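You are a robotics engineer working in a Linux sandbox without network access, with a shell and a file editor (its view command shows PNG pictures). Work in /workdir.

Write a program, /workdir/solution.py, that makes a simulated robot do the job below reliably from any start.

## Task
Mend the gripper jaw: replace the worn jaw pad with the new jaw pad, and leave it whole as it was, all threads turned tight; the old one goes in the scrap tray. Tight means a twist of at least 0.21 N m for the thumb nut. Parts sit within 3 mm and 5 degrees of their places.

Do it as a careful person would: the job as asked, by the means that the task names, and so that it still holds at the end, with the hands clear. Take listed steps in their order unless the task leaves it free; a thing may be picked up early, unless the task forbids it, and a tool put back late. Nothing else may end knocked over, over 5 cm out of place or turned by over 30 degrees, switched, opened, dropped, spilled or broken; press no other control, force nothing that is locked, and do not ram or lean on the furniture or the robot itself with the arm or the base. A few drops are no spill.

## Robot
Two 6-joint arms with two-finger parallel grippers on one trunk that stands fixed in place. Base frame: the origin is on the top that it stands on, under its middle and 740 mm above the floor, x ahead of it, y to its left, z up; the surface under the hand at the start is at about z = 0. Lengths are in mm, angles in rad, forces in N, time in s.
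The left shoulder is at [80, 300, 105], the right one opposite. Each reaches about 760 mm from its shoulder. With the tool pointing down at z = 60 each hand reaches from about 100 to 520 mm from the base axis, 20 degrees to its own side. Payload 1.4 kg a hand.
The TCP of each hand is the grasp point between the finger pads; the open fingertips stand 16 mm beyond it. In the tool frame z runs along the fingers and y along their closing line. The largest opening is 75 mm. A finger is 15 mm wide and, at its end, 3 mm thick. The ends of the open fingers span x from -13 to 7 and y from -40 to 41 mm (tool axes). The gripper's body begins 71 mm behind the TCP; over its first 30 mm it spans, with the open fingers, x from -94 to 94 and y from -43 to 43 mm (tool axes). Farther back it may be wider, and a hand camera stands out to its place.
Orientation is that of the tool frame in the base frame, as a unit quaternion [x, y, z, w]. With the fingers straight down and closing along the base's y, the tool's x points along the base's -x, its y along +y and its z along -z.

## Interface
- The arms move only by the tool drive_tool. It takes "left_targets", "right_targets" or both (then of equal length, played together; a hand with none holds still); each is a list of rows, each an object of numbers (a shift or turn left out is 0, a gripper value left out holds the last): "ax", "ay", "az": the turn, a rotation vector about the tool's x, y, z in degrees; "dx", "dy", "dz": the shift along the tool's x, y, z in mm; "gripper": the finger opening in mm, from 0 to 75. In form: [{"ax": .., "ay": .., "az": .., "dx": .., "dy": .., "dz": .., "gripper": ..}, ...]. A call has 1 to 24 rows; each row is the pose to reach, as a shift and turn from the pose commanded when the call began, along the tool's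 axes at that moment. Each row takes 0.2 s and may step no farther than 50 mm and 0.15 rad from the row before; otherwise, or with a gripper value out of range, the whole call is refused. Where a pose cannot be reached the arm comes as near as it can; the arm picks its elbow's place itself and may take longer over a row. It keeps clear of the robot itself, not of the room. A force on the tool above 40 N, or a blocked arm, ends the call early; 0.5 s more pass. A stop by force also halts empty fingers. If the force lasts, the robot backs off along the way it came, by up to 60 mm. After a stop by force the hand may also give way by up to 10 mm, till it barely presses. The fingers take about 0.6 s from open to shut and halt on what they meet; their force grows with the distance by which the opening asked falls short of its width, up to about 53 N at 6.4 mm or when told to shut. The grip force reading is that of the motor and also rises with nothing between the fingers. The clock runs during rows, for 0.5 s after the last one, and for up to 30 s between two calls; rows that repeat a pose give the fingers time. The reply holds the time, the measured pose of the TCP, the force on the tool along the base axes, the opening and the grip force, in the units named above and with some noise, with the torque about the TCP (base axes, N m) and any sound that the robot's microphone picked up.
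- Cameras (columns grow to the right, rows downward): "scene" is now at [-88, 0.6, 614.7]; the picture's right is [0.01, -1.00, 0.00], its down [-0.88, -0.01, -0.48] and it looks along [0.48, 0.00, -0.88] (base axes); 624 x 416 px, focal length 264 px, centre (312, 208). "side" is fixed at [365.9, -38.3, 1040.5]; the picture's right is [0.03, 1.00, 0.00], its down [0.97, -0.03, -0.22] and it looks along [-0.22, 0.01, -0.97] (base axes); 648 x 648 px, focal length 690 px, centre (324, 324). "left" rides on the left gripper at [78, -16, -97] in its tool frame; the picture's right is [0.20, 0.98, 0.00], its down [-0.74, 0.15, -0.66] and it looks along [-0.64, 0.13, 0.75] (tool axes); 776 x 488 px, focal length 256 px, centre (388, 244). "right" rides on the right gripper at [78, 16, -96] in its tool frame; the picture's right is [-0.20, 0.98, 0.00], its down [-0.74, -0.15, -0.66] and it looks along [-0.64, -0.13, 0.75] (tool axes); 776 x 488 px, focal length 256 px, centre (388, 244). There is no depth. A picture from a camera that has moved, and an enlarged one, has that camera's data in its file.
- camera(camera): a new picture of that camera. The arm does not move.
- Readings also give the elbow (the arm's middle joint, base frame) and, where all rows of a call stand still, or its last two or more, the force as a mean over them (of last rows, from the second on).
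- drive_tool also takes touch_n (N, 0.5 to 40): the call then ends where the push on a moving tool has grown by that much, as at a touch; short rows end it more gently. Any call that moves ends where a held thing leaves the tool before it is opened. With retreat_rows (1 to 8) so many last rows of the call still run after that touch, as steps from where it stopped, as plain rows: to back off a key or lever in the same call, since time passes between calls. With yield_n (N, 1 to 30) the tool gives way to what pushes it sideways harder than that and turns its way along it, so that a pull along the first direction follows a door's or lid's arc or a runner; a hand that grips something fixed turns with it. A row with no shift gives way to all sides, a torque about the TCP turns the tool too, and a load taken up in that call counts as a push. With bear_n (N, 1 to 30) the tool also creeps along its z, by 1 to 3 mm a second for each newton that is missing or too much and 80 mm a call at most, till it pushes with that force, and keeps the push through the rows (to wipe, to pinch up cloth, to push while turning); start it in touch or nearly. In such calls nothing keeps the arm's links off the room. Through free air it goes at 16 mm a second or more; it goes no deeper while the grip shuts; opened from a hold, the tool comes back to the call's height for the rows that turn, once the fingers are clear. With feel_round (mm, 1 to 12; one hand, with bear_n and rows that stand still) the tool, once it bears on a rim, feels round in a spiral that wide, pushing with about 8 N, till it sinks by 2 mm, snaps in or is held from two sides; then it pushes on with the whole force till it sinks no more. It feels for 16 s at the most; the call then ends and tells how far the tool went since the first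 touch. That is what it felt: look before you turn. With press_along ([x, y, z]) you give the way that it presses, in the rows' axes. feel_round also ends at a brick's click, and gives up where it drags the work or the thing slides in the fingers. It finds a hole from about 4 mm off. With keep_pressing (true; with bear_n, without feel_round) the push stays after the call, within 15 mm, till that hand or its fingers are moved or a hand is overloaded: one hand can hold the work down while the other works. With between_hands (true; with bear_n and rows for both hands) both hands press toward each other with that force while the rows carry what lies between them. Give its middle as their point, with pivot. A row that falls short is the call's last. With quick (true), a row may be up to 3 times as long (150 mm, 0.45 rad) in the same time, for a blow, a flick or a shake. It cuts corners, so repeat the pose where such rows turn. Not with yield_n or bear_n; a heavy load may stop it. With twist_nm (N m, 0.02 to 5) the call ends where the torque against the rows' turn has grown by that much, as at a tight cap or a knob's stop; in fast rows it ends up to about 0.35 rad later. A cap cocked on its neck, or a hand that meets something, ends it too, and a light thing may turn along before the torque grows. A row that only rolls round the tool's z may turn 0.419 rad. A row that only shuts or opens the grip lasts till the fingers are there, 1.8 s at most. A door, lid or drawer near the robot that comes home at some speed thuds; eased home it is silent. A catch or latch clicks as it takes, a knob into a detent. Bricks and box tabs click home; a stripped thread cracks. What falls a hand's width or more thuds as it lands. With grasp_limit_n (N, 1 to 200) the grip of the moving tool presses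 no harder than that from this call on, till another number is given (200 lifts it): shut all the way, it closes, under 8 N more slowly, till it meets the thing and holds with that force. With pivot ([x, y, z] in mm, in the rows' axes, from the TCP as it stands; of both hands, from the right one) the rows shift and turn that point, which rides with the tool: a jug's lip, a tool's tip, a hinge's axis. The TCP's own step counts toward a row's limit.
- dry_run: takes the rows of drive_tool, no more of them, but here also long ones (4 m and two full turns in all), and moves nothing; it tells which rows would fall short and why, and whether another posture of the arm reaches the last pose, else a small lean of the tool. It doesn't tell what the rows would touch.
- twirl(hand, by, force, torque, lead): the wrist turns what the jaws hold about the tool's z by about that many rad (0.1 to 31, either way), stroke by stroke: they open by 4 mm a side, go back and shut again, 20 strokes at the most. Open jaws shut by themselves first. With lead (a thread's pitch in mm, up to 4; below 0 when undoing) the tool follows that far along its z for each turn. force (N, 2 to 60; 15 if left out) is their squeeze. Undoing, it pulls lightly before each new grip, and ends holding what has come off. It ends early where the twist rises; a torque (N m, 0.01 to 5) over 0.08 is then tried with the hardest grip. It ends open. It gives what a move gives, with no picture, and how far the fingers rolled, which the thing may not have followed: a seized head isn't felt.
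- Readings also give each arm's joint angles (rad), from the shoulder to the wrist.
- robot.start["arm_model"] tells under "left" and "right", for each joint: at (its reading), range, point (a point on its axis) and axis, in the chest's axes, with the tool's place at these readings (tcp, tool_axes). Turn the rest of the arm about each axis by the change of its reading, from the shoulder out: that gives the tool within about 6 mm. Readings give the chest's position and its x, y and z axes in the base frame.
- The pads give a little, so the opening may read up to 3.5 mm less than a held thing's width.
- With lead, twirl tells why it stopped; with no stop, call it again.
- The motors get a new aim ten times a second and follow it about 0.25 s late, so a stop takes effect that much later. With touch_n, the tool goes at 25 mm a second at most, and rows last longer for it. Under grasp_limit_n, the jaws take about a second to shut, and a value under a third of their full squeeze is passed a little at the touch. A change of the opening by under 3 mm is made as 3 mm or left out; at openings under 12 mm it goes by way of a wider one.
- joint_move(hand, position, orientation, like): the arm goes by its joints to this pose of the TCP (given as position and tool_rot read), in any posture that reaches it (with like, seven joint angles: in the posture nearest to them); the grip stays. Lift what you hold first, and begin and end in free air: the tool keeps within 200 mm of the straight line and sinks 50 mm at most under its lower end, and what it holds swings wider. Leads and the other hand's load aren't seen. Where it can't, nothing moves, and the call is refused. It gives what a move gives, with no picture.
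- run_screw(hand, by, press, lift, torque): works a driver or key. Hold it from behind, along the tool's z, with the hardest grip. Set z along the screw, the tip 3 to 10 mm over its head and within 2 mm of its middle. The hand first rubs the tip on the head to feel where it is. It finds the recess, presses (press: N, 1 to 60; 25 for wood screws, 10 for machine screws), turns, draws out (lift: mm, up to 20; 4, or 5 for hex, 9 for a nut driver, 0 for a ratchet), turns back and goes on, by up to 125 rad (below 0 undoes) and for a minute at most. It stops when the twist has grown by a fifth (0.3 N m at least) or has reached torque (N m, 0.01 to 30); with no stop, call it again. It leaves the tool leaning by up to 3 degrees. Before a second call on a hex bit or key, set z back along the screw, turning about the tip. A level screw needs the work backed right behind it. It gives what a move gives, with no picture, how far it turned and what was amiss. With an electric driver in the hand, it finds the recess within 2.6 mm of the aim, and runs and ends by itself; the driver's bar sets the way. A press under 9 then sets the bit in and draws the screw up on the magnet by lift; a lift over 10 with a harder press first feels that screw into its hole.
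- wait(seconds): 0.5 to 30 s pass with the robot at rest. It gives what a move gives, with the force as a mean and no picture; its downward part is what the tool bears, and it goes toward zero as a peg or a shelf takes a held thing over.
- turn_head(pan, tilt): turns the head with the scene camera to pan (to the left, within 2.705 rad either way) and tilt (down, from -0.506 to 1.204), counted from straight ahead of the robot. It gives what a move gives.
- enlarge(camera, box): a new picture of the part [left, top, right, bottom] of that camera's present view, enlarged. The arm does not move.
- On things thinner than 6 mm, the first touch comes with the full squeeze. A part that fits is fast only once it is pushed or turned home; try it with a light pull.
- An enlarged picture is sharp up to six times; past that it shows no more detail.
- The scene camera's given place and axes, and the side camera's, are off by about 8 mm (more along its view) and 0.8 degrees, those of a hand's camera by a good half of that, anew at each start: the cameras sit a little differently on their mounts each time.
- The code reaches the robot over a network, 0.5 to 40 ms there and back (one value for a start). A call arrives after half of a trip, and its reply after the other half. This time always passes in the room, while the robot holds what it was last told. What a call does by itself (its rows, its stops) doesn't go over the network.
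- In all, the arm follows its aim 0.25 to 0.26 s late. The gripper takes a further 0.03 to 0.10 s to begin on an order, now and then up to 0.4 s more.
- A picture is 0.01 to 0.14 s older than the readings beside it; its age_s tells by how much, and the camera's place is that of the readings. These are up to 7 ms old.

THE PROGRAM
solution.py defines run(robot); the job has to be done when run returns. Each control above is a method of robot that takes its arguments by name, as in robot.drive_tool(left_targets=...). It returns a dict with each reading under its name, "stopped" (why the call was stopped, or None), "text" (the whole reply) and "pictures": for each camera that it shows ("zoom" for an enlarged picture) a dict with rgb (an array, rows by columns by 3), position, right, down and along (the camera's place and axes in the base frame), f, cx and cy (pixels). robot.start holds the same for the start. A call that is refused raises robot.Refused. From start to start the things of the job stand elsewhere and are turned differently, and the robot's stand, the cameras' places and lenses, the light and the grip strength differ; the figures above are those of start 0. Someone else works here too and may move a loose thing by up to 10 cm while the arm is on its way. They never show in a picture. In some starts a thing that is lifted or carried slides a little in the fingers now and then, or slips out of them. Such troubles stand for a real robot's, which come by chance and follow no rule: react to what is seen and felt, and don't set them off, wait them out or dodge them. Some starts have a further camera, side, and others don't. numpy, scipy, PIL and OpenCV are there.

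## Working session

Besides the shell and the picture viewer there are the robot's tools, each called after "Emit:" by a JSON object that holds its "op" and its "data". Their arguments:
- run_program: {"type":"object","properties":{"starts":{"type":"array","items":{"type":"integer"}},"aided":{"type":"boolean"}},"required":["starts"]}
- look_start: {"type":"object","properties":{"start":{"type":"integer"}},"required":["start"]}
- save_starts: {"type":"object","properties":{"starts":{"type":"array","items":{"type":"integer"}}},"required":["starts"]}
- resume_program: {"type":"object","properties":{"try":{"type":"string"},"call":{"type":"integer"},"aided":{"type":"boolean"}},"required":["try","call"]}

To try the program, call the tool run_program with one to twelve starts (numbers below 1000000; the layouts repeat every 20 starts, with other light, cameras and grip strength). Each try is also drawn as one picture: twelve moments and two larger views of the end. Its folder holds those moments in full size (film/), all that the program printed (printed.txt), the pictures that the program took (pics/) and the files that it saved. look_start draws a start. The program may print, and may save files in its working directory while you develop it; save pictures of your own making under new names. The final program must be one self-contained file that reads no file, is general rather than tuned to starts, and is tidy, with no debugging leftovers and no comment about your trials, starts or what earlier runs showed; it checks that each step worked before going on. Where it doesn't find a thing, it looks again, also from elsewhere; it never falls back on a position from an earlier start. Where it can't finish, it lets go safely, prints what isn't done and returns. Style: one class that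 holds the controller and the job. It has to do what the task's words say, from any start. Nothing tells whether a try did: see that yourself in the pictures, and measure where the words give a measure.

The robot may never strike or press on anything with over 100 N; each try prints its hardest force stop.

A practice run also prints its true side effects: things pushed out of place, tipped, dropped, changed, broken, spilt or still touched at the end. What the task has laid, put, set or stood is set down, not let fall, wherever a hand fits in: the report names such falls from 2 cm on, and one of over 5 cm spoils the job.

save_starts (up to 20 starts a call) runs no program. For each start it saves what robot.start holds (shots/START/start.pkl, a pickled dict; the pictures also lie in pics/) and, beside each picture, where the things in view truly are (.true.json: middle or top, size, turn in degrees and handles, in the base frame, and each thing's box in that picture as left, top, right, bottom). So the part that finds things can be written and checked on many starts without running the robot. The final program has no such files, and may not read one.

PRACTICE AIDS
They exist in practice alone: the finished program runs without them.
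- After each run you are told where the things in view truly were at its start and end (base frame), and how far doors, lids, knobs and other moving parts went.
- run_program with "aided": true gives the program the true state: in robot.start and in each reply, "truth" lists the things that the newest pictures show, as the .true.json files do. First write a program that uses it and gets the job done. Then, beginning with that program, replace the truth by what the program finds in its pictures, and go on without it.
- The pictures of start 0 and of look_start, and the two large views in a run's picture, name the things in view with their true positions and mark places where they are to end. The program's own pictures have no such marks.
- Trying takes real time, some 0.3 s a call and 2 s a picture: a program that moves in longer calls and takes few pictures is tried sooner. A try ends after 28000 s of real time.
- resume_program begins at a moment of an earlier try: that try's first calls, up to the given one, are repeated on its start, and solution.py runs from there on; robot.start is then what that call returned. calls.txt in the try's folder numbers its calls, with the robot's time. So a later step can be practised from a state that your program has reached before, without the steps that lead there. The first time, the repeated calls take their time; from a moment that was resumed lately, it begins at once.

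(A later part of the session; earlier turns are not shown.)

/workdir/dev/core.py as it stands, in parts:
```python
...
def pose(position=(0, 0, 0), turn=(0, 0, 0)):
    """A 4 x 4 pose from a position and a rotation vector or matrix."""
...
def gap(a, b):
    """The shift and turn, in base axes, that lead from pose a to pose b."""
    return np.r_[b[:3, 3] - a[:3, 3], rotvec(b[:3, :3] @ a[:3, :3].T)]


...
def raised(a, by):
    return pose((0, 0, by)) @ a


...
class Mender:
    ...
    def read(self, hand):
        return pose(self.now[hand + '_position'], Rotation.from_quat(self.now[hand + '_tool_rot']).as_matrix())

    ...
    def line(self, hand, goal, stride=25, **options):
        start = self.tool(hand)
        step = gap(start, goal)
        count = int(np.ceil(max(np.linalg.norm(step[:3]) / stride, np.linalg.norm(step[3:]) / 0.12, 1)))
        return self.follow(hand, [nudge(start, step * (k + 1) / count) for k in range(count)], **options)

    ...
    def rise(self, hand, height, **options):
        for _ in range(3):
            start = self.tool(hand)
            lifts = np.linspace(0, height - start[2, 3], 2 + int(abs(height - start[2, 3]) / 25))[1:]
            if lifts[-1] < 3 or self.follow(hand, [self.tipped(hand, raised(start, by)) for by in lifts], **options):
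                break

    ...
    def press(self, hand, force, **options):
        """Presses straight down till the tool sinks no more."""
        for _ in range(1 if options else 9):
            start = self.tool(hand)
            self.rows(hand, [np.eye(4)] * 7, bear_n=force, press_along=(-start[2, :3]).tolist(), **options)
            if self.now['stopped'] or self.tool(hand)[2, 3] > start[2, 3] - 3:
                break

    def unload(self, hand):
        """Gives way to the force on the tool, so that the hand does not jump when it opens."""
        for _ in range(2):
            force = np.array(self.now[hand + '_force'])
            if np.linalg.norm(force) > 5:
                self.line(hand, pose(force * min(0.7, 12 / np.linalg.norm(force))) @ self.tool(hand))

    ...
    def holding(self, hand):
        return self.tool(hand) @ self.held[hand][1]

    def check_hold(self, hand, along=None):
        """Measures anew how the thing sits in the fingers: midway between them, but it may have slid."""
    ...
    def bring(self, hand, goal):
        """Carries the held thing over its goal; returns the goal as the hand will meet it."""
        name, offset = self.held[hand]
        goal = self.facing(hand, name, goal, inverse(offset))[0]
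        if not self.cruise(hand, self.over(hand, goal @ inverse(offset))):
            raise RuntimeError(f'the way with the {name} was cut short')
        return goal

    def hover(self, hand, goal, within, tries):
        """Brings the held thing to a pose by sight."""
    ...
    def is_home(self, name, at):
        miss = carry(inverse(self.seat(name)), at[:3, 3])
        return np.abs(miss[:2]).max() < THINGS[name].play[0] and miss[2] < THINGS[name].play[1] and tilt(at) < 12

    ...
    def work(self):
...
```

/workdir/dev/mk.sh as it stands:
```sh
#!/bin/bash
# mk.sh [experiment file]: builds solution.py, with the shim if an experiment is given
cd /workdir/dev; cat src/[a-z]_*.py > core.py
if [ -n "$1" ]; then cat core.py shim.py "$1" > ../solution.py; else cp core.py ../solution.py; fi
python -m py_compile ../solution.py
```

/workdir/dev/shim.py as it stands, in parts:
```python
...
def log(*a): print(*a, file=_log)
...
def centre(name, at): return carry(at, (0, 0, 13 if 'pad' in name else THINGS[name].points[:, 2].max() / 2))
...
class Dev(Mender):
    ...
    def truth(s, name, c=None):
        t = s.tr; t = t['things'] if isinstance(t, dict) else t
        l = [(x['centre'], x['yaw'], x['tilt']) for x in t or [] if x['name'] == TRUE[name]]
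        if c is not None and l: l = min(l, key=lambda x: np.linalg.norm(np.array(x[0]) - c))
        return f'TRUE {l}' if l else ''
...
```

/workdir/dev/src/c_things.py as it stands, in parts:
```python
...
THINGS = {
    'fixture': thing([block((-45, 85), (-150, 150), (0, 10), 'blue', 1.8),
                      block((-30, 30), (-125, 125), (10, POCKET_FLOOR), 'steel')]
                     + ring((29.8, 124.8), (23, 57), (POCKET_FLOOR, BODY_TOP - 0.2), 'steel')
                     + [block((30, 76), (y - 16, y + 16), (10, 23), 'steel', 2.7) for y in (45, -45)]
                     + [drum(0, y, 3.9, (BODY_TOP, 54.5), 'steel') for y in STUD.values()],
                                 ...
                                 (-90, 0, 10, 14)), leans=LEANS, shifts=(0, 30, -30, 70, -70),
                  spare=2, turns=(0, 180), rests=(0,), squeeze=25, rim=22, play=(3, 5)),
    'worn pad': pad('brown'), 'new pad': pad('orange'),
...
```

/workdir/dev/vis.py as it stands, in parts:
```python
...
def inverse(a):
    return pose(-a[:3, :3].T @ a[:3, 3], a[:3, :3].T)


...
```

```bash
cd /workdir/dev; cat x21.py; echo; echo ---; cat x19.py; cd ../runs; for f in 04[34]_*/log.txt; do python - $f <<'E'
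import sys,re
f=sys.argv[1]; cur=None; seq=''
for l in open(f):
    if l.startswith('####') or l.startswith('END'):
        if cur and len(seq)>2: print(f[:12],cur.strip(),seq)
        cur=l if 'home' in l else None; seq=''
    elif 'press<insert' in l:
        c='F' if 'feel_round' in l else 'p'
        if not (c=='p' and seq.endswith('p')): seq+=c
E
done
```

```text
class X(Dev):
    again = 4
    def survey(s): pass
    def tell(s, tag):
        s.snap('scene'); h = s.active; s.snap(h); log('>>>> ', tag, s.tool(h)[:3, 3], f'sl {slant(s.tool(h)):.0f}', s.truth('new pad'))
    def roll_over(s, hand):
        log('>>>> roll'); super().roll_over(hand); s.tell('rolled')
    def let_go(s, hand):
        s.tell('pressed'); super().let_go(hand); s.tell('released')
    def insert(s, hand, goal): raise TimeoutError
def run(robot):
    s = X(robot, '/workdir/runs/036_start313/state_416.pkl'); s.drops = {}; s.rolled = 0; s.limit = 950
    try: s.work()
    except TimeoutError: log('TIME LIMIT')
    except Exception: log(traceback.format_exc()); raise

---
def run(robot):
    import re
    K = int(os.getcwd().split('start')[-1]); s = Mender(robot)
    s.error = {h: np.zeros(len(ERROR)) for h in HANDS}
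    for hand in HANDS:
        tool = s.tool(hand); s.line(hand, pose((270, tool[1, 3], 115), tool[:3, :3]))
    for hand in HANDS: s.rest(hand); s.grip(hand, 46)
    P = {5: (60, 165, -70), 25: (72, 165, -70), 45: (80, 125, -12), 65: (70, -205, 0)}[K]
    at = pose((P[0], P[1], 0)) @ spin(P[2]); kind = THINGS['new pad']; out = []; t0 = time.time()
    if K == 65:
        kind = NUT; opts = product(HANDS[1:], range(0, 360, 30), (0,), range(-50, 51, 10), (0, 15, -15, 30, -30))
    else:
        opts = product(HANDS, (0, 180), (0, 39, -39), range(-50, 51, 10), (0, 12, -12, 24, -24))
    for hand, turn, shift, lean, side in opts:
        g = at @ grasp_of(kind, (side, 0, 0, kind.grips[0][3]), turn, shift, lean)
        j0 = s.posture(hand, g); j, _, miss = s.solve(hand, g, j0)
        low, high = np.array(s.arms[hand]['range'])[JOINTS].T
        lim = min(*(j - low), *(high - j))
        if miss > 1 or lim < -0.05: continue
        path = s.route(hand, raised(g, 45)); path = path[::1 + len(path) // 9] + [raised(g, 45)]; n = len(path)
        path += [raised(g, 20), g] + [pose((x * m, y * m, 0)) @ g for m in (8, 16) for x, y in ((1, 0), (0, 1), (-1, 0), (0, -1))]
        try: text = s.rows(hand, s.steps(hand, path), 'dry_run')['text']
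        except RuntimeError as e: text = str(e)
        out.append(dict(hand=hand, turn=turn, shift=shift, lean=lean, side=side, g=g, j=j, lim=lim, n=n, text=text, ease=s.ease(hand, g)))
        if len(out) % 50 == 0: pickle.dump(out, open('probe.pkl', 'wb'))
    pickle.dump(out, open('probe.pkl', 'wb')); print(len(out), time.time() - t0)
043_start400 #### move left nut home at call 454 pFp
043_start401 #### move left nut home at call 522 pFp
043_start401 #### move right nut home at call 792 pFp
043_start402 #### move frame home at call 404 pFpFpF
043_start402 #### move left nut home at call 485 pFp
043_start403 #### move new pad home at call 358 pFp
043_start405 #### move frame home at call 464 pFpF
043_start407 #### move new pad home at call 356 pFpFp
043_start410 #### move new pad home at call 349 pFp
043_start411 #### move new pad home at call 353 pFp
044_start412 #### move new pad home at call 363 pFpF
044_start413 #### move new pad home at call 352 pFp
044_start414 #### move left nut home at call 487 pFp
044_start416 #### move left nut home at call 437 pFp
044_start419 #### move new pad home at call 371 pFpFpFpF
044_start419 #### move new pad home at call 493 pFpF
044_start425 #### move new pad home at call 385 pFpF
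044_start429 #### move left nut home at call 430 pFpFpFpF
044_start429 #### move right nut home at call 699 pFpF
```

```bash
cd /workdir/runs; show(){ awk "/#### move $2 home at call $3/{f=1;next} /####/{f=0} f" $1/log.txt | grep -v "fit fixture" | grep -A2 -B1 'press<insert' | grep -v '^--\|rise<\|unload' | sed 's/press_along[^]]*]//; s/match_along fit//; s/moved.*centre//; s/ M \[[^]]*\]//; s/press<insert<move//; s/the left tool//; s/the right tool//' | cut -c1-200; }; show 044_start429 "left nut" 430 | head -40; echo; show 043_start402 frame 404 | head -24; echo; show 043_start400 "left nut" 454
```

```text
      [464:1]  left nut share 0.82  [286.82 206.58  71.84] tilt 1 [-0.4   0.31] yaw 60.4 TRUE ([298.0, 210.0, 73.0], -5.0, 3)
465 t615  l x7 {'bear_n': 5, '} at [286.84 206.59  74.33] yaw 150 sl 4 F [3.3, -1.1, 4.8] w 27.0 
466 t617  l x7 {'bear_n': 5, '} at [286.72 206.6   74.18] yaw 150 sl 4 F [1.5, -0.7, 5.9] w 27.0 
      [468:1]  left nut share 0.79  [285.27 207.29  67.23] tilt 1 [-0.73  0.23] yaw 60.5 TRUE ([297.0, 211.0, 68.0], -5.0, 3)
      [468:2]  left nut share 0.79  [285.29 207.28  67.21] tilt 1 [-0.89  0.32] yaw 60.5 TRUE ([297.0, 211.0, 68.0], -5.0, 3)
469 t634  l x7 {'bear_n': 5, ', 'feel_round': 5} at [284.31 208.15  74.29] yaw 150 sl 2 F [-0.2, -2.6, 8.2] w 27.0  went since the first touch: [-1.2, 0.2, -0.2]
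      [471:1]  left nut share 0.84  [284.19 207.17  67.14] tilt 3 [-2.25  1.89] yaw 60.6 TRUE ([295.0, 211.0, 68.0], -5.0, 1)
496 t648 line<settle<hover l x1 {'touch_n': 15} at [288.44 205.91  79.52] yaw 150 sl 5 F [1.0, -0.2, -0.3] w 27.0 
497 t650  l x7 {'bear_n': 5, '} at [288.1  206.33  74.63] yaw 150 sl 5 F [2.7, -0.6, 4.6] w 27.0 
498 t652  l x7 {'bear_n': 5, '} at [288.2  206.33  74.63] yaw 150 sl 5 F [2.7, -1.8, 4.6] w 27.0 
      [500:1]  left nut share 0.84  [286.97 207.05  67.25] tilt 1 [-0.6   0.11] yaw 60.2 TRUE ([298.0, 211.0, 68.0], -6.0, 3)
501 t669  l x7 {'bear_n': 5, ', 'feel_round': 5} at [286.19 202.37  74.28] yaw 150 sl 5 F [2.5, -0.9, 7.5] w 27.0  went since the first touch: [-0.9, -2.7, -0.2]
      [503:1]  left nut share 0.84  [286.19 204.37  67.22] tilt 3 [-2.5  -1.67] yaw 59.9 TRUE ([298.0, 209.0, 68.0], -6.0, 3)
      [519:1]  left nut share 0.85  [287.75 207.    72.14] tilt 1 [0.27 0.53] yaw 60.3 TRUE ([299.0, 211.0, 73.0], -6.0, 3)
520 t679  l x7 {'bear_n': 5, '} at [288.05 206.41  74.6 ] yaw 150 sl 5 F [2.8, -1.5, 5.9] w 27.0 
521 t681  l x7 {'bear_n': 5, '} at [288.03 206.51  74.49] yaw 150 sl 5 F [1.8, -1.7, 6.6] w 27.0 
      [523:1]  left nut share 0.84  [286.65 207.56  67.12] tilt 1 [0.22 0.45] yaw 60.2 TRUE ([298.0, 212.0, 68.0], -6.0, 3)
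524 t698  l x7 {'bear_n': 5, ', 'feel_round': 5} at [287.67 211.79  74.28] yaw 150 sl 5 F [-0.9, -1.4, 6.7] w 27.0  went since the first touch: [0.0, 4.1, -0.1]
      [526:1]  left nut share 0.87  [286.64 211.41  67.  ] tilt 2 [0.36 1.5 ] yaw 60.4 TRUE ([298.0, 216.0, 68.0], -6.0, 3)
      [535:1]  left nut share 0.86  [287.75 206.64  71.5 ] tilt 1 [ 0.15 -0.76] yaw 60.1 TRUE ([299.0, 211.0, 72.0], -6.0, 3)
536 t704  l x7 {'bear_n': 5, '} at [288.65 205.67  74.23] yaw 150 sl 5 F [2.0, -0.6, 4.5] w 27.0 
537 t706  l x7 {'bear_n': 5, '} at [288.84 205.58  74.03] yaw 150 sl 5 F [1.8, -1.2, 7.4] w 27.0 
      [539:1]  left nut share 0.86  [287.32 206.47  67.  ] tilt 1 [-0.31 -0.7 ] yaw 60.1 TRUE ([299.0, 211.0, 68.0], -6.0, 3)
540 t723  l x7 {'bear_n': 5, ', 'feel_round': 5} at [286.86 205.46  74.3 ] yaw 150 sl 3 F [1.5, -3.2, 9.0] w 27.0  went since the first touch: [-0.9, -2.1, -0.2]
      [542:1]  left nut share 0.85  [286.63 204.24  67.19] tilt 3 [-2.93  0.48] yaw 60.0 TRUE ([298.0, 208.0, 68.0], -6.0, 1)

      [434:1] check_hold fit frame share 0.85  [244.05 -33.9   64.94] tilt 0 [-0.05  0.39] yaw 0.1 TRUE ([248.0, -29.0, 63.0], -90.0, 2)
435 t614  l x7 {'bear_n': 5, '} at [244.3  -30.35  75.26] yaw 90 sl 11 F [1.5, -3.2, 3.3] w 51.5 
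      [437:1] check_hold fit frame share 0.89  [243.97 -33.45  62.97] tilt 0 [-0.16  0.09] yaw -0.0 TRUE ([248.0, -29.0, 61.0], -90.0, 2)
438 t620  l x7 {'bear_n': 5, ', 'feel_round': 5} at [245.99 -32.99  53.54] yaw 90 sl 11 F [0.6, 0.1, 0.2] w 51.5  went since the first touch: [3.0, -2.2, -22.2] | stopped in row 7 (left hand): it sank
      [440:1] check_hold fit frame share 0.98  [245.48 -38.18  38.93] tilt 2 [-1.56 -0.35] yaw 0.0 TRUE ([251.0, -31.0, 39.0], -90.0, 2)
      [450:1] check_hold fit frame share 0.84  [244.38 -34.61  66.36] tilt 0 [-0.26 -0.22] yaw -0.2 TRUE ([250.0, -30.0, 65.0], -90.0, 1)
451 t628  l x7 {'bear_n': 5, '} at [245.16 -33.13  61.43] yaw 90 sl 11 F [-1.1, 1.5, -0.5] w 51.5 
452 t630  l x7 {'bear_n': 5, '} at [244.89 -33.09  51.4 ] yaw 90 sl 11 F [-1.9, 0.8, 3.3] w 51.5 
453 t632  l x7 {'bear_n': 5, '} at [244.8  -33.19  51.14] yaw 90 sl 11 F [0.6, -0.2, 6.5] w 51.5 
      [455:1] check_hold fit frame share 0.99  [245.05 -38.61  37.76] tilt 1 [-0.48 -0.32] yaw -0.2 TRUE ([250.0, -31.0, 38.0], -90.0, 0)
456 t649  l x7 {'bear_n': 5, ', 'feel_round': 5} at [245.24 -33.31  50.07] yaw 90 sl 10 F [-2.0, 5.8, 6.5] w 51.5  went since the first touch: [0.3, -0.2, -0.3]
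      [458:1] check_hold fit frame share 0.98  [245.04 -40.61  37.43] tilt 1 [ 0.87 -0.65] yaw -0.1 TRUE ([250.0, -31.0, 38.0], -90.0, 1)
      [470:1] check_hold fit frame share 0.82  [244.25 -34.56  65.14] tilt 1 [0.44 0.6 ] yaw -0.2 TRUE ([250.0, -30.0, 65.0], -90.0, 1)
471 t660  l x7 {'bear_n': 5, '} at [244.36 -33.01  61.75] yaw 90 sl 11 F [-0.6, -0.4, -1.2] w 51.5 
472 t662  l x7 {'bear_n': 5, '} at [244.68 -33.06  50.32] yaw 90 sl 11 F [-0.4, -1.0, 3.0] w 51.5 
473 t664  l x7 {'bear_n': 5, '} at [244.78 -32.96  50.1 ] yaw 90 sl 11 F [-0.3, -0.4, 5.1] w 51.5 
      [475:1] check_hold fit frame share 0.97  [244.89 -38.48  37.81] tilt 0 [ 0.04 -0.27] yaw -0.1 TRUE ([250.0, -31.0, 38.0], -90.0, 0)
476 t681  l x7 {'bear_n': 5, ', 'feel_round': 5} at [244.06 -34.77  49.73] yaw 90 sl 9 F [0.0, 4.0, 6.9] w 51.5  went since the first touch: [0.4, -0.3, -0.1]
      [478:1] check_hold fit frame share 0.97  [245.33 -37.92  36.94] tilt 1 [-0.24 -0.76] yaw 0.0 TRUE ([251.0, -31.0, 38.0], -90.0, 0)

      [490:1] check_hold fit left nut share 0.85  [254.31  56.51  71.81] tilt 0 [0.4  0.14] yaw -29.6 TRUE ([251.0, 61.0, 73.0], -43.0, 0)
491 t651  l x7 {'bear_n': 5, '} at [253.9   54.42  74.06] yaw 60 sl 0 F [1.0, -2.8, 5.4] w 26.3 
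492 t653  l x7 {'bear_n': 5, '} at [253.9   54.52  74.06] yaw 60 sl 1 F [-0.2, -1.6, 5.6] w 26.3 
      [494:1] check_hold fit left nut share 0.86  [254.94  56.25  66.8 ] tilt 1 [0.07 0.7 ] yaw -29.5 TRUE ([252.0, 60.0, 68.0], -43.0, 1)
495 t670  l x7 {'bear_n': 5, ', 'feel_round': 5} at [249.99  51.29  73.69] yaw 61 sl 4 F [3.5, -0.8, 6.1] w 26.3  went since the first touch: [-2.0, -2.6, -0.1]
      [497:1] check_hold fit left nut share 0.86  [253.43  53.42  65.95] tilt 2 [-2.33  0.28] yaw -29.3 TRUE ([250.0, 58.0, 68.0], -43.0, 4)
522 t684 line<settle<hover l x1 {'touch_n': 15} at [253.09  55.35  78.57] yaw 60 sl 1 F [-0.1, -1.1, 0.3] w 26.3 
523 t686  l x7 {'bear_n': 5, '} at [253.15  54.92  68.23] yaw 60 sl 1 F [-0.3, -1.8, 5.1] w 26.3 
524 t688  l x7 {'bear_n': 5, '} at [252.95  54.83  68.11] yaw 60 sl 1 F [1.1, -2.9, 6.9] w 26.3 
      [526:1] check_hold fit left nut share 0.83  [253.39  55.37  60.36] tilt 2 [0.36 2.03] yaw -29.9 TRUE ([250.0, 60.0, 62.0], -44.0, 0)
```

```bash
cd /workdir/dev; python - <<'E'
def sub(f,a,b):
    s=open('src/'+f).read(); assert s.count(a)==1,(f,a,s.count(a)); open('src/'+f,'w').write(s.replace(a,b))
sub('c_things.py','rim=22, play=(3, 5))','rim=22, play=(7, 5))')
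sub('d_control.py','''    def unload(self, hand):''','''    def slide(self, hand, shift, force):
        """Pressing down, pushes sideways till friction has let the tool go that far, or till it sinks."""
        goal = pose((*shift, 0)) @ self.tool(hand)
        for _ in range(6):
            tool = self.tool(hand)
            miss = gap(tool, goal)[:3]
            if miss[2] > 2 or np.linalg.norm(miss[:2]) < 0.35 or self.line(
                    hand, pose((*miss[:2], 0)) @ tool, stride=0.6, bear_n=force, press_along=(-tool[2, :3]).tolist()):
                break

    def unload(self, hand):''')
E
cat > x22.py <<'E'
class X(Dev):
    short = True; keep = 0
    def insert(s, hand, goal):
        name = s.held[hand][0]
        if name in s.dropped: return super().insert(hand, goal)
        s.dropped[name] = 1
        g = s.bring(hand, goal); above = raised(g, THINGS[name].rim + 5)
        for trial in range(3 if name == 'frame' else 7):
            off = s.rng.normal(0, 0.7, 2)
            s.hover(hand, pose((*off, 0)) @ above, 1.1, 3); seq = ''
            for way in 'pssF':
                if way == 's':
                    s.slide(hand, gap(s.holding(hand), g)[:2], 5)
                s.press(hand, 5, **({'feel_round': 5} if way == 'F' else {}))
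                s.check_hold(hand); miss = gap(s.holding(hand), g)
                seq += f' {way}{miss[:3].round(1)}'
                if s.is_home(name, s.holding(hand)): break
            else: way = 'X'
            log('>>>> TRIAL', name.split()[-1], way, seq, s.truth(name, centre(name, s.holding(hand))))
            s.unload(hand); s.rise(hand, (above @ inverse(s.held[hand][1]))[2, 3] + 3, touch_n=15)
        return super().insert(hand, goal)
    def review(s, names):
        if len(names) > 5: raise TimeoutError
        return super().review(names)
def run(robot):
    s = X(robot)
    try: s.work()
    except TimeoutError: log('TIME LIMIT')
    except Exception: log(traceback.format_exc()); raise
E
./mk.sh x22.py; awk 'length>120' core.py
```

```text
(no output)
```

Emit:
{"op": "run_program", "data": {"starts": [419,429,412,407,402,400], "aided": true}}

```text
start 419: the program ran to its end; ended at 1564 s after 1419 calls; force stops 11, the hardest at 55 N; side effects: none; picture: runs/045_start419/film.png
truly, at the start (base frame, mm): new jaw pad middle [248.0, 248.0, 13.0], turned 133.0 degrees; clamp frame middle [250.0, -30.0, 38.0], turned -90.0 degrees; thumb nut middle [250.0, 60.0, 55.0], turned -90.0 degrees; thumb nut middle [250.0, -120.0, 55.0], turned -90.0 degrees; worn jaw pad middle [250.0, -30.0, 42.0], turned -90.0 degrees; jaw scrap top [260.0, -320.0, 4.0], turned -90.0 degrees; scrap tray middle [260.0, -320.0, 18.0], turned -90.0 degrees; marker pen middle [620.0, 440.0, 9.0], turned -75.0 degrees; leaflet middle [457.0, -24.0, 133.0], turned -93.0 degrees; folding rule middle [620.0, -510.0, 17.0], turned -97.0 degrees
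truly, at the end (base frame, mm): new jaw pad middle [250.0, -30.0, 42.0], turned 90.0 degrees; clamp frame middle [250.0, -29.0, 38.0], turned -90.0 degrees; thumb nut middle [250.0, 60.0, 61.0], turned 98.0 degrees; thumb nut middle [250.0, -120.0, 62.0], turned -104.0 degrees; worn jaw pad middle [262.0, -320.0, 17.0], turned 90.0 degrees; jaw scrap top [260.0, -320.0, 4.0], turned -90.0 degrees; scrap tray middle [260.0, -320.0, 18.0], turned -90.0 degrees; marker pen middle [620.0, 440.0, 9.0], turned -75.0 degrees
Mishap: the left nut was stopped on its way down.
Mishap: the way with the left nut was cut short.
Mishap: the left nut was stopped on its way down.
Mishap: the left nut has slipped out of the fingers.

start 429: the program ran to its end; ended at 1199 s after 1112 calls; force stops 0; side effects: none; picture: runs/045_start429/film.png
truly, at the start (base frame, mm): new jaw pad middle [189.0, 351.0, 13.0], turned 102.0 degrees; clamp frame middle [300.0, 120.0, 38.0], turned -90.0 degrees; thumb nut middle [300.0, 210.0, 55.0], turned -90.0 degrees; thumb nut middle [300.0, 30.0, 55.0], turned -90.0 degrees; worn jaw pad middle [300.0, 120.0, 42.0], turned -90.0 degrees; jaw scrap top [310.0, -170.0, 4.0], turned -90.0 degrees; scrap tray middle [310.0, -170.0, 18.0], turned -90.0 degrees; leaflet middle [588.0, 84.0, 133.0], turned -105.0 degrees; folding rule middle [670.0, -360.0, 17.0], turned -97.0 degrees; marker pen middle [670.0, 590.0, 9.0], turned -75.0 degrees
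truly, at the end (base frame, mm): new jaw pad middle [301.0, 120.0, 42.0], turned -90.0 degrees; clamp frame middle [301.0, 119.0, 38.0], turned -90.0 degrees; thumb nut middle [300.0, 210.0, 62.0], turned -45.0 degrees; thumb nut middle [300.0, 30.0, 62.0], turned 13.0 degrees; worn jaw pad middle [314.0, -178.0, 17.0], turned -90.0 degrees; jaw scrap top [310.0, -170.0, 4.0], turned -90.0 degrees; scrap tray middle [310.0, -170.0, 18.0], turned -90.0 degrees
Mishap: the left nut was stopped on its way down.
Mishap: the left nut is not where it was.

start 412: the program ran to its end; ended at 1077 s after 1036 calls; force stops 0; side effects: none; picture: runs/045_start412/film.png
truly, at the start (base frame, mm): new jaw pad middle [194.0, 197.0, 13.0], turned -89.0 degrees; clamp frame middle [300.0, 20.0, 38.0], turned -90.0 degrees; thumb nut middle [300.0, 110.0, 55.0], turned -90.0 degrees; thumb nut middle [300.0, -70.0, 55.0], turned -90.0 degrees; worn jaw pad middle [300.0, 20.0, 42.0], turned -90.0 degrees; jaw scrap top [310.0, -270.0, 4.0], turned -90.0 degrees; scrap tray middle [310.0, -270.0, 18.0], turned -90.0 degrees; folding rule middle [670.0, -460.0, 17.0], turned -97.0 degrees; leaflet middle [583.0, 2.0, 133.0], turned -105.0 degrees; marker pen middle [670.0, 490.0, 9.0], turned -75.0 degrees
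truly, at the end (base frame, mm): new jaw pad middle [301.0, 20.0, 42.0], turned -90.0 degrees; clamp frame middle [301.0, 20.0, 38.0], turned -90.0 degrees; thumb nut middle [300.0, 110.0, 62.0], turned -107.0 degrees; thumb nut middle [300.0, -70.0, 62.0], turned 44.0 degrees; worn jaw pad middle [310.0, -270.0, 17.0], turned -90.0 degrees; jaw scrap top [310.0, -270.0, 4.0], turned -90.0 degrees; scrap tray middle [310.0, -270.0, 18.0], turned -90.0 degrees

start 407: the program ran to its end; ended at 1340 s after 1173 calls; force stops 0; side effects: none; picture: runs/045_start407/film.png
truly, at the start (base frame, mm): new jaw pad middle [212.0, 393.0, 13.0], turned -170.0 degrees; clamp frame middle [200.0, 70.0, 38.0], turned -90.0 degrees; thumb nut middle [200.0, 160.0, 55.0], turned -90.0 degrees; thumb nut middle [200.0, -20.0, 55.0], turned -90.0 degrees; worn jaw pad middle [200.0, 70.0, 42.0], turned -90.0 degrees; jaw scrap top [210.0, -220.0, 4.0], turned -90.0 degrees; leaflet middle [505.0, 121.0, 133.0], turned -82.0 degrees; folding rule middle [570.0, -410.0, 17.0], turned -97.0 degrees; scrap tray middle [210.0, -220.0, 18.0], turned -90.0 degrees; marker pen middle [570.0, 540.0, 9.0], turned -75.0 degrees
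truly, at the end (base frame, mm): new jaw pad middle [200.0, 70.0, 42.0], turned 90.0 degrees; clamp frame middle [200.0, 71.0, 38.0], turned -91.0 degrees; thumb nut middle [200.0, 160.0, 62.0], turned -75.0 degrees; thumb nut middle [200.0, -20.0, 62.0], turned -35.0 degrees; worn jaw pad middle [211.0, -221.0, 17.0], turned -90.0 degrees; jaw scrap top [210.0, -220.0, 4.0], turned -90.0 degrees; scrap tray middle [210.0, -220.0, 18.0], turned -90.0 degrees; marker pen middle [570.0, 540.0, 9.0], turned -75.0 degrees; folding rule middle [570.0, -410.0, 17.0], turned -97.0 degrees; leaflet middle [505.0, 121.0, 133.0], turned -82.0 degrees
Mishap: the frame is not where it was.

start 402: the program ran to its end; ended at 1443 s after 1282 calls; force stops 0; side effects: none; picture: runs/045_start402/film.png
truly, at the start (base frame, mm): new jaw pad middle [259.0, 240.0, 13.0], turned 96.0 degrees; clamp frame middle [250.0, -30.0, 38.0], turned -90.0 degrees; thumb nut middle [250.0, 60.0, 55.0], turned -90.0 degrees; thumb nut middle [250.0, -120.0, 55.0], turned -90.0 degrees; worn jaw pad middle [250.0, -30.0, 42.0], turned -90.0 degrees; jaw scrap top [260.0, -320.0, 4.0], turned -90.0 degrees; scrap tray middle [260.0, -320.0, 18.0], turned -90.0 degrees; leaflet middle [571.0, -144.0, 133.0], turned -84.0 degrees; marker pen middle [620.0, 440.0, 9.0], turned -75.0 degrees; folding rule middle [620.0, -510.0, 17.0], turned -97.0 degrees
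truly, at the end (base frame, mm): new jaw pad middle [251.0, -30.0, 42.0], turned 90.0 degrees; clamp frame middle [251.0, -31.0, 38.0], turned -90.0 degrees; thumb nut middle [250.0, 60.0, 62.0], turned -46.0 degrees; thumb nut middle [250.0, -120.0, 62.0], turned 45.0 degrees; worn jaw pad middle [260.0, -319.0, 17.0], turned 90.0 degrees; jaw scrap top [260.0, -320.0, 4.0], turned -90.0 degrees; scrap tray middle [260.0, -320.0, 18.0], turned -90.0 degrees; marker pen middle [620.0, 440.0, 9.0], turned -75.0 degrees; folding rule middle [620.0, -510.0, 17.0], turned -97.0 degrees
Mishap: the left nut is not where it was.

start 400: the program ran to its end; ended at 1481 s after 1266 calls; force stops 0; side effects: none; picture: runs/045_start400/film.png
truly, at the start (base frame, mm): new jaw pad middle [252.0, 298.0, 13.0], turned -57.0 degrees; clamp frame middle [250.0, -30.0, 38.0], turned -90.0 degrees; thumb nut middle [250.0, 60.0, 55.0], turned -90.0 degrees; thumb nut middle [250.0, -120.0, 55.0], turned -90.0 degrees; worn jaw pad middle [250.0, -30.0, 42.0], turned -90.0 degrees; jaw scrap top [260.0, -320.0, 4.0], turned -90.0 degrees; scrap tray middle [260.0, -320.0, 18.0], turned -90.0 degrees; marker pen middle [620.0, 440.0, 9.0], turned -75.0 degrees; leaflet middle [455.0, 8.0, 133.0], turned -86.0 degrees; folding rule middle [620.0, -510.0, 17.0], turned -97.0 degrees
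truly, at the end (base frame, mm): new jaw pad middle [250.0, -30.0, 42.0], turned -90.0 degrees; clamp frame middle [249.0, -31.0, 38.0], turned -90.0 degrees; thumb nut middle [250.0, 60.0, 62.0], turned 13.0 degrees; thumb nut middle [250.0, -120.0, 62.0], turned -135.0 degrees; worn jaw pad middle [261.0, -319.0, 17.0], turned 90.0 degrees; jaw scrap top [260.0, -320.0, 4.0], turned -90.0 degrees; scrap tray middle [260.0, -320.0, 18.0], turned -90.0 degrees; folding rule middle [620.0, -510.0, 17.0], turned -97.0 degrees; marker pen middle [620.0, 440.0, 9.0], turned -75.0 degrees
Mishap: the frame has slipped out of the fingers.
Mishap: the left nut has slipped out of the fingers.
```

```bash
cd /workdir/runs; cat 045_*/log.txt | grep TRIAL | awk '{print $3,$4}' | sort | uniq -c; for f in 045_*/log.txt; do echo $f; grep 'TRIAL\|!!!!' $f | grep -v 'TRIAL [a-z]* p ' | cut -c12-190 | sed 's/  */ /g'; done
```

```text
     13 frame p
      5 frame s
     13 nut F
      4 nut X
     47 nut p
     20 nut s
      1 pad F
      3 pad X
     22 pad p
     16 pad s
045_start400/log.txt
 frame the frame has slipped out of the fingers
pad X p[-2.9 2.3 -3.9] s[-2.7 1.3 -5.4] s[-1.6 -0.6 -6.3] F[-1.5 -0.5 -5.8] TRUE ([251.0, -28.0, 47.0], -89.0, 5)
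pad X p[-0.7 2.8 -2.6] s[-0.7 1.8 -3.9] s[-0.4 0.1 -4.5] F[ 0. -0.5 -5.4] TRUE ([250.0, -28.0, 47.0], -90.0, 5)
pad s p[ 1.2 -2.1 -1.6] s[ 0.2 -0.2 -1. ] TRUE ([250.0, -31.0, 42.0], -90.0, 0)
 left nut the left nut has slipped out of the fingers
nut F p[ 1. -1.6 -13.4] s[ 0.9 -1.4 -13.4] s[ 0. 0.4 -11.1] F[-0.1 -1.1 -7.8] TRUE ([250.0, -120.0, 62.0], -135.0, 0)
nut s p[ -1.8 -2.3 -13.5] s[ -1.2 -2. -13.9] s[-0.3 -0.7 -8.9] TRUE ([249.0, -120.0, 63.0], -135.0, 6)
nut s p[ -2. -1.7 -13.5] s[-0.5 -0.8 -8.7] TRUE ([249.0, -120.0, 63.0], -135.0, 6)
045_start402/log.txt
pad s p[ 0.2 -2. -1.8] s[ 0.3 -0.3 -1.7] TRUE ([249.0, -30.0, 42.0], 90.0, 0)
pad s p[ 0.1 -1.9 -3.5] s[-0. -1.9 -2.2] s[-0.8 -0.6 -2.3] TRUE ([250.0, -30.0, 42.0], 90.0, 0)
pad s p[ 0.4 -1.9 -3.3] s[ 0.6 -0.9 -1.3] TRUE ([249.0, -29.0, 42.0], 90.0, 0)
pad X p[-2.6 2.2 -5. ] s[-1.9 1. -5.6] s[-0.5 -1.2 -4.9] F[-0.5 -1.4 -7.1] TRUE ([249.0, -28.0, 48.0], 90.0, 6)
frame s p[ 0.8 1.6 -23.9] s[ 0.4 1.6 -24.1] s[-0.9 -1.1 -0.3] TRUE ([250.0, -29.0, 38.0], -90.0, 1)
 left nut the left nut is not where it was
nut s p[ -2.5 4.1 -13.7] s[ -1.1 2.1 -14.1] s[-0.3 -0.1 -9.3] TRUE ([249.0, 61.0, 63.0], -46.0, 7)
nut s p[ -2.1 -0.1 -13.7] s[ -1.9 -0.2 -13.9] s[-0.7 -0.5 -8.1] TRUE ([250.0, 60.0, 62.0], -46.0, 0)
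nut s p[ -2.4 0.9 -13.7] s[ -2.3 0.9 -13.5] s[-0.6 -0.1 -9. ] TRUE ([250.0, 61.0, 63.0], -46.0, 6)
nut X p[ 2.1 0.2 -12.1] s[ 1.9 0.6 -12.4] s[ 1.5 0.8 -12.4] F[ 3.2 -3. -12. ] TRUE ([246.0, -118.0, 68.0], -46.0, 3)
nut F p[ 1.9 2.6 -12.2] s[ 1.9 2.5 -12.6] s[ 0.8 1.5 -12.5] F[-0.4 -0.5 -7.7] TRUE ([251.0, -119.0, 64.0], -46.0, 7)
nut X p[ -0.6 1.3 -11.9] s[ -0.2 1.4 -12.1] s[ 0.1 1.5 -12.7] F[ 1.6 -0.1 -12.2] TRUE ([248.0, -120.0, 68.0], -46.0, 2)
nut F p[ 2.5 2.2 -12. ] s[ 2.4 2.5 -12.4] s[ 1.2 1.6 -12.6] F[-0. -0.1 -7.9] TRUE ([251.0, -119.0, 64.0], -46.0, 6)
045_start407/log.txt
pad s p[-0.1 -1.5 -4.4] s[-0.7 -0.4 -2.4] TRUE ([201.0, 70.0, 42.0], 89.0, 0)
pad s p[-0.9 -0.1 -3.3] s[-0.6 -1.7 -3.7] s[-0. -1.5 -1.6] TRUE ([200.0, 71.0, 42.0], 90.0, 0)
pad s p[ 2. -1.7 -3.7] s[ 1.1 -1.4 -1.5] TRUE ([199.0, 70.0, 42.0], 90.0, 0)
 frame the frame is not where it was
frame s p[ -1. -0.8 -22.8] s[-0.4 0.4 -0. ] TRUE ([201.0, 70.0, 38.0], -90.0, 0)
frame s p[ -0.8 -1.8 -23.3] s[ -0.7 -1.9 -23.3] s[ 0.4 0.6 -0.4] TRUE ([200.0, 69.0, 38.0], -90.0, 1)
nut s p[ 1.4 -0.5 -13.2] s[ 1.3 -0.4 -13.3] s[-0.3 0.3 -7.5] TRUE ([200.0, 160.0, 62.0], -16.0, 0)
nut s p[ 0.6 -1.4 -13.4] s[-0.1 0.1 -8. ] TRUE ([200.0, 160.0, 62.0], -15.0, 0)
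nut s p[ 0.3 -1.4 -13.8] s[ 0.3 0.1 -8.3] TRUE ([200.0, 160.0, 62.0], -15.0, 0)
nut F p[ -2.6 2.3 -14.3] s[ -1.4 1.5 -14.8] s[ 0. 0.2 -9.8] F[ 0.8 -0.1 -8.8] TRUE ([200.0, 160.0, 62.0], -15.0, 0)
nut s p[ -1.2 -2.9 -13.2] s[ -0.9 -2.1 -13.9] s[ 0.3 0.5 -8.5] TRUE ([200.0, -20.0, 62.0], -32.0, 0)
nut F p[ -1.9 -0.1 -14. ] s[ -1.7 -0.1 -13.7] s[ -1.4 -0.2 -13.9] F[ 0. 0.7 -9.5] TRUE ([200.0, -21.0, 63.0], -31.0, 7)
nut F p[ -0.3 -3.6 -14. ] s[ -0.1 -3. -14.6] s[ -0.1 -0.8 -14.3] F[ 0.6 0.8 -8.5] TRUE ([200.0, -20.0, 62.0], -30.0, 0)
nut F p[ 0.9 -3.1 -13.9] s[ 0.7 -3.1 -14. ] s[ -0.1 -1.1 -14.2] F[ 0.9 0.9 -9.3] TRUE ([200.0, -21.0, 63.0], -32.0, 5)
nut X p[ -1.4 -0.9 -14. ] s[ -1.1 -1. -14.3] s[ -1.1 -1.1 -14.3] F[ -2.3 3.6 -14.7] TRUE ([202.0, -23.0, 68.0], -33.0, 7)
045_start412/log.txt
pad s p[ 1.9 -2.3 -3.6] s[ 0.1 -0. -0.9] TRUE ([300.0, 20.0, 42.0], -90.0, 0)
pad s p[ 1.7 -1.3 -3.7] s[-0.5 -0.3 -1. ] TRUE ([300.0, 20.0, 42.0], -90.0, 0)
nut s p[ -0.2 -1.4 -13.2] s[-0. 0.4 -7.8] TRUE ([300.0, 110.0, 62.0], -112.0, 0)
nut X p[ 0.4 1.8 -14.4] s[ 0.4 1.7 -14.6] s[ 0.2 1.3 -14.6] F[ 0.4 0. -9.8] TRUE ([299.0, 111.0, 63.0], -108.0, 6)
nut s p[ -0.5 -0.8 -12. ] s[ 0.5 0.4 -6.1] TRUE ([300.0, -70.0, 62.0], 9.0, 0)
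nut s p[ -0.9 -1.3 -12.2] s[ -0.7 -1.3 -12.5] s[ 0.3 -0.1 -6. ] TRUE ([300.0, -70.0, 62.0], 13.0, 0)
nut F p[ -1.7 -1.1 -12. ] s[ -1.5 -1.2 -12.1] s[ -0.8 -1.2 -12.7] F[ 0.3 -0.2 -6.2] TRUE ([300.0, -70.0, 62.0], 13.0, 0)
nut s p[ -0.6 -0.8 -12. ] s[ -0.6 -0.8 -12.1] s[ 0.3 -0. -6. ] TRUE ([300.0, -70.0, 62.0], 14.0, 0)
045_start419/log.txt
pad s p[ 0.9 -2.1 -2.1] s[ 0.5 -1.9 -1.6] TRUE ([250.0, -30.0, 42.0], 90.0, 0)
pad s p[ 0.8 -2. -2.8] s[ 0.5 -2. -1.9] s[-0.8 -0.2 -1. ] TRUE ([251.0, -31.0, 42.0], 90.0, 0)
pad s p[-0.6 -2.2 -2.7] s[-0.6 -2.9 -2.3] s[-0.9 -1. -2.2] TRUE ([251.0, -31.0, 42.0], 90.0, 0)
pad F p[-0.3 -2.5 -3.7] s[-0.8 -2. -2.8] s[-1. -2.4 -2. ] F[-1.1 0.3 -2. ] TRUE ([251.0, -31.0, 43.0], 91.0, 2)
pad s p[ 2. -3.4 -4.1] s[-0.2 0.4 -1.8] TRUE ([250.0, -31.0, 42.0], 90.0, 0)
pad s p[ 0.7 -2.1 -3.4] s[ 0.4 -1.9 -2. ] s[-0.4 -0.7 -1.4] TRUE ([251.0, -31.0, 42.0], 90.0, 0)
pad s p[-1.4 -2.1 -2.3] s[-1.3 -2.1 -2. ] s[-0.9 -0.7 -1.5] TRUE ([251.0, -31.0, 42.0], 91.0, 1)
nut s p[ -0.6 -1.2 -11.9] s[-0. -0.5 -6.6] TRUE ([250.0, 60.0, 62.0], -34.0, 0)
nut s p[ 2.9 0.2 -13.2] s[ 2.2 0.2 -12.9] s[ 0.4 -1.3 -6.9] TRUE ([250.0, 60.0, 62.0], -35.0, 0)
nut F p[ 0.5 0.2 -12.7] s[ 0.6 0.4 -12.8] s[ 0.7 0.4 -12.8] F[-0.1 -0.7 -7.2] TRUE ([250.0, 60.0, 62.0], -34.0, 0)
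nut F p[ -1.9 0.7 -13.7] s[ -1.5 1.3 -14.1] s[ -0.9 1.3 -14. ] F[-1.2 0.1 -8.1] TRUE ([250.0, 60.0, 62.0], -36.0, 0)
 left nut the left nut was stopped on its way down
 left nut the way with the left nut was cut short
 left nut the left nut was stopped on its way down
 left nut the left nut has slipped out of the fingers
nut s p[ 1.3 -0.1 -13.3] s[-0.1 -0.1 -7.9] TRUE ([250.0, -120.0, 62.0], -104.0, 0)
nut s p[ 0. -1.8 -13.8] s[ 0. -1.7 -13.9] s[ 0.3 -0.2 -8.3] TRUE ([250.0, -120.0, 62.0], -104.0, 0)
045_start429/log.txt
 left nut the left nut was stopped on its way down
pad s p[ 0.8 -1.4 -3.4] s[ 0.5 -1.3 -0.9] TRUE ([299.0, 120.0, 42.0], -90.0, 0)
frame s p[ -0.8 1.9 -23.8] s[ 0.7 -0.7 -0.7] TRUE ([299.0, 120.0, 38.0], -90.0, 1)
frame s p[ -2.4 1.6 -23.7] s[ 0.4 -1.1 -0.6] TRUE ([299.0, 121.0, 38.0], -90.0, 1)
 left nut the left nut is not where it was
nut F p[ -0.9 -2.1 -11.3] s[ -1.7 -2.4 -11.4] s[ -0.2 0.3 -10.5] F[ 0.3 0.4 -8.9] TRUE ([299.0, 209.0, 64.0], -50.0, 10)
nut F p[ -3.1 -1.9 -13.3] s[ -1.9 -1.7 -13.6] s[ -0.2 -0.4 -13.4] F[ 0.2 0.2 -8.3] TRUE ([299.0, 209.0, 64.0], -48.0, 7)
nut F p[ -2.9 -0. -13.2] s[ -2.1 -1.4 -13.4] s[ -0.3 -0.8 -13.6] F[ 0.5 0.3 -8.5] TRUE ([299.0, 209.0, 64.0], -47.0, 8)
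nut s p[ 0.7 -1.9 -12.5] s[ 0.1 -1.6 -12.6] s[-0.3 -0.4 -6.7] TRUE ([300.0, 30.0, 62.0], 100.0, 0)
nut s p[ 0.4 -2.3 -12.6] s[ -0.2 -2. -12.5] s[-0. -0.7 -6.8] TRUE ([300.0, 30.0, 62.0], 102.0, 0)
nut s p[ 1. -1.6 -12.5] s[ 0.4 -1.3 -12.7] s[-0.1 -0.3 -7. ] TRUE ([300.0, 30.0, 62.0], 102.0, 0)
```

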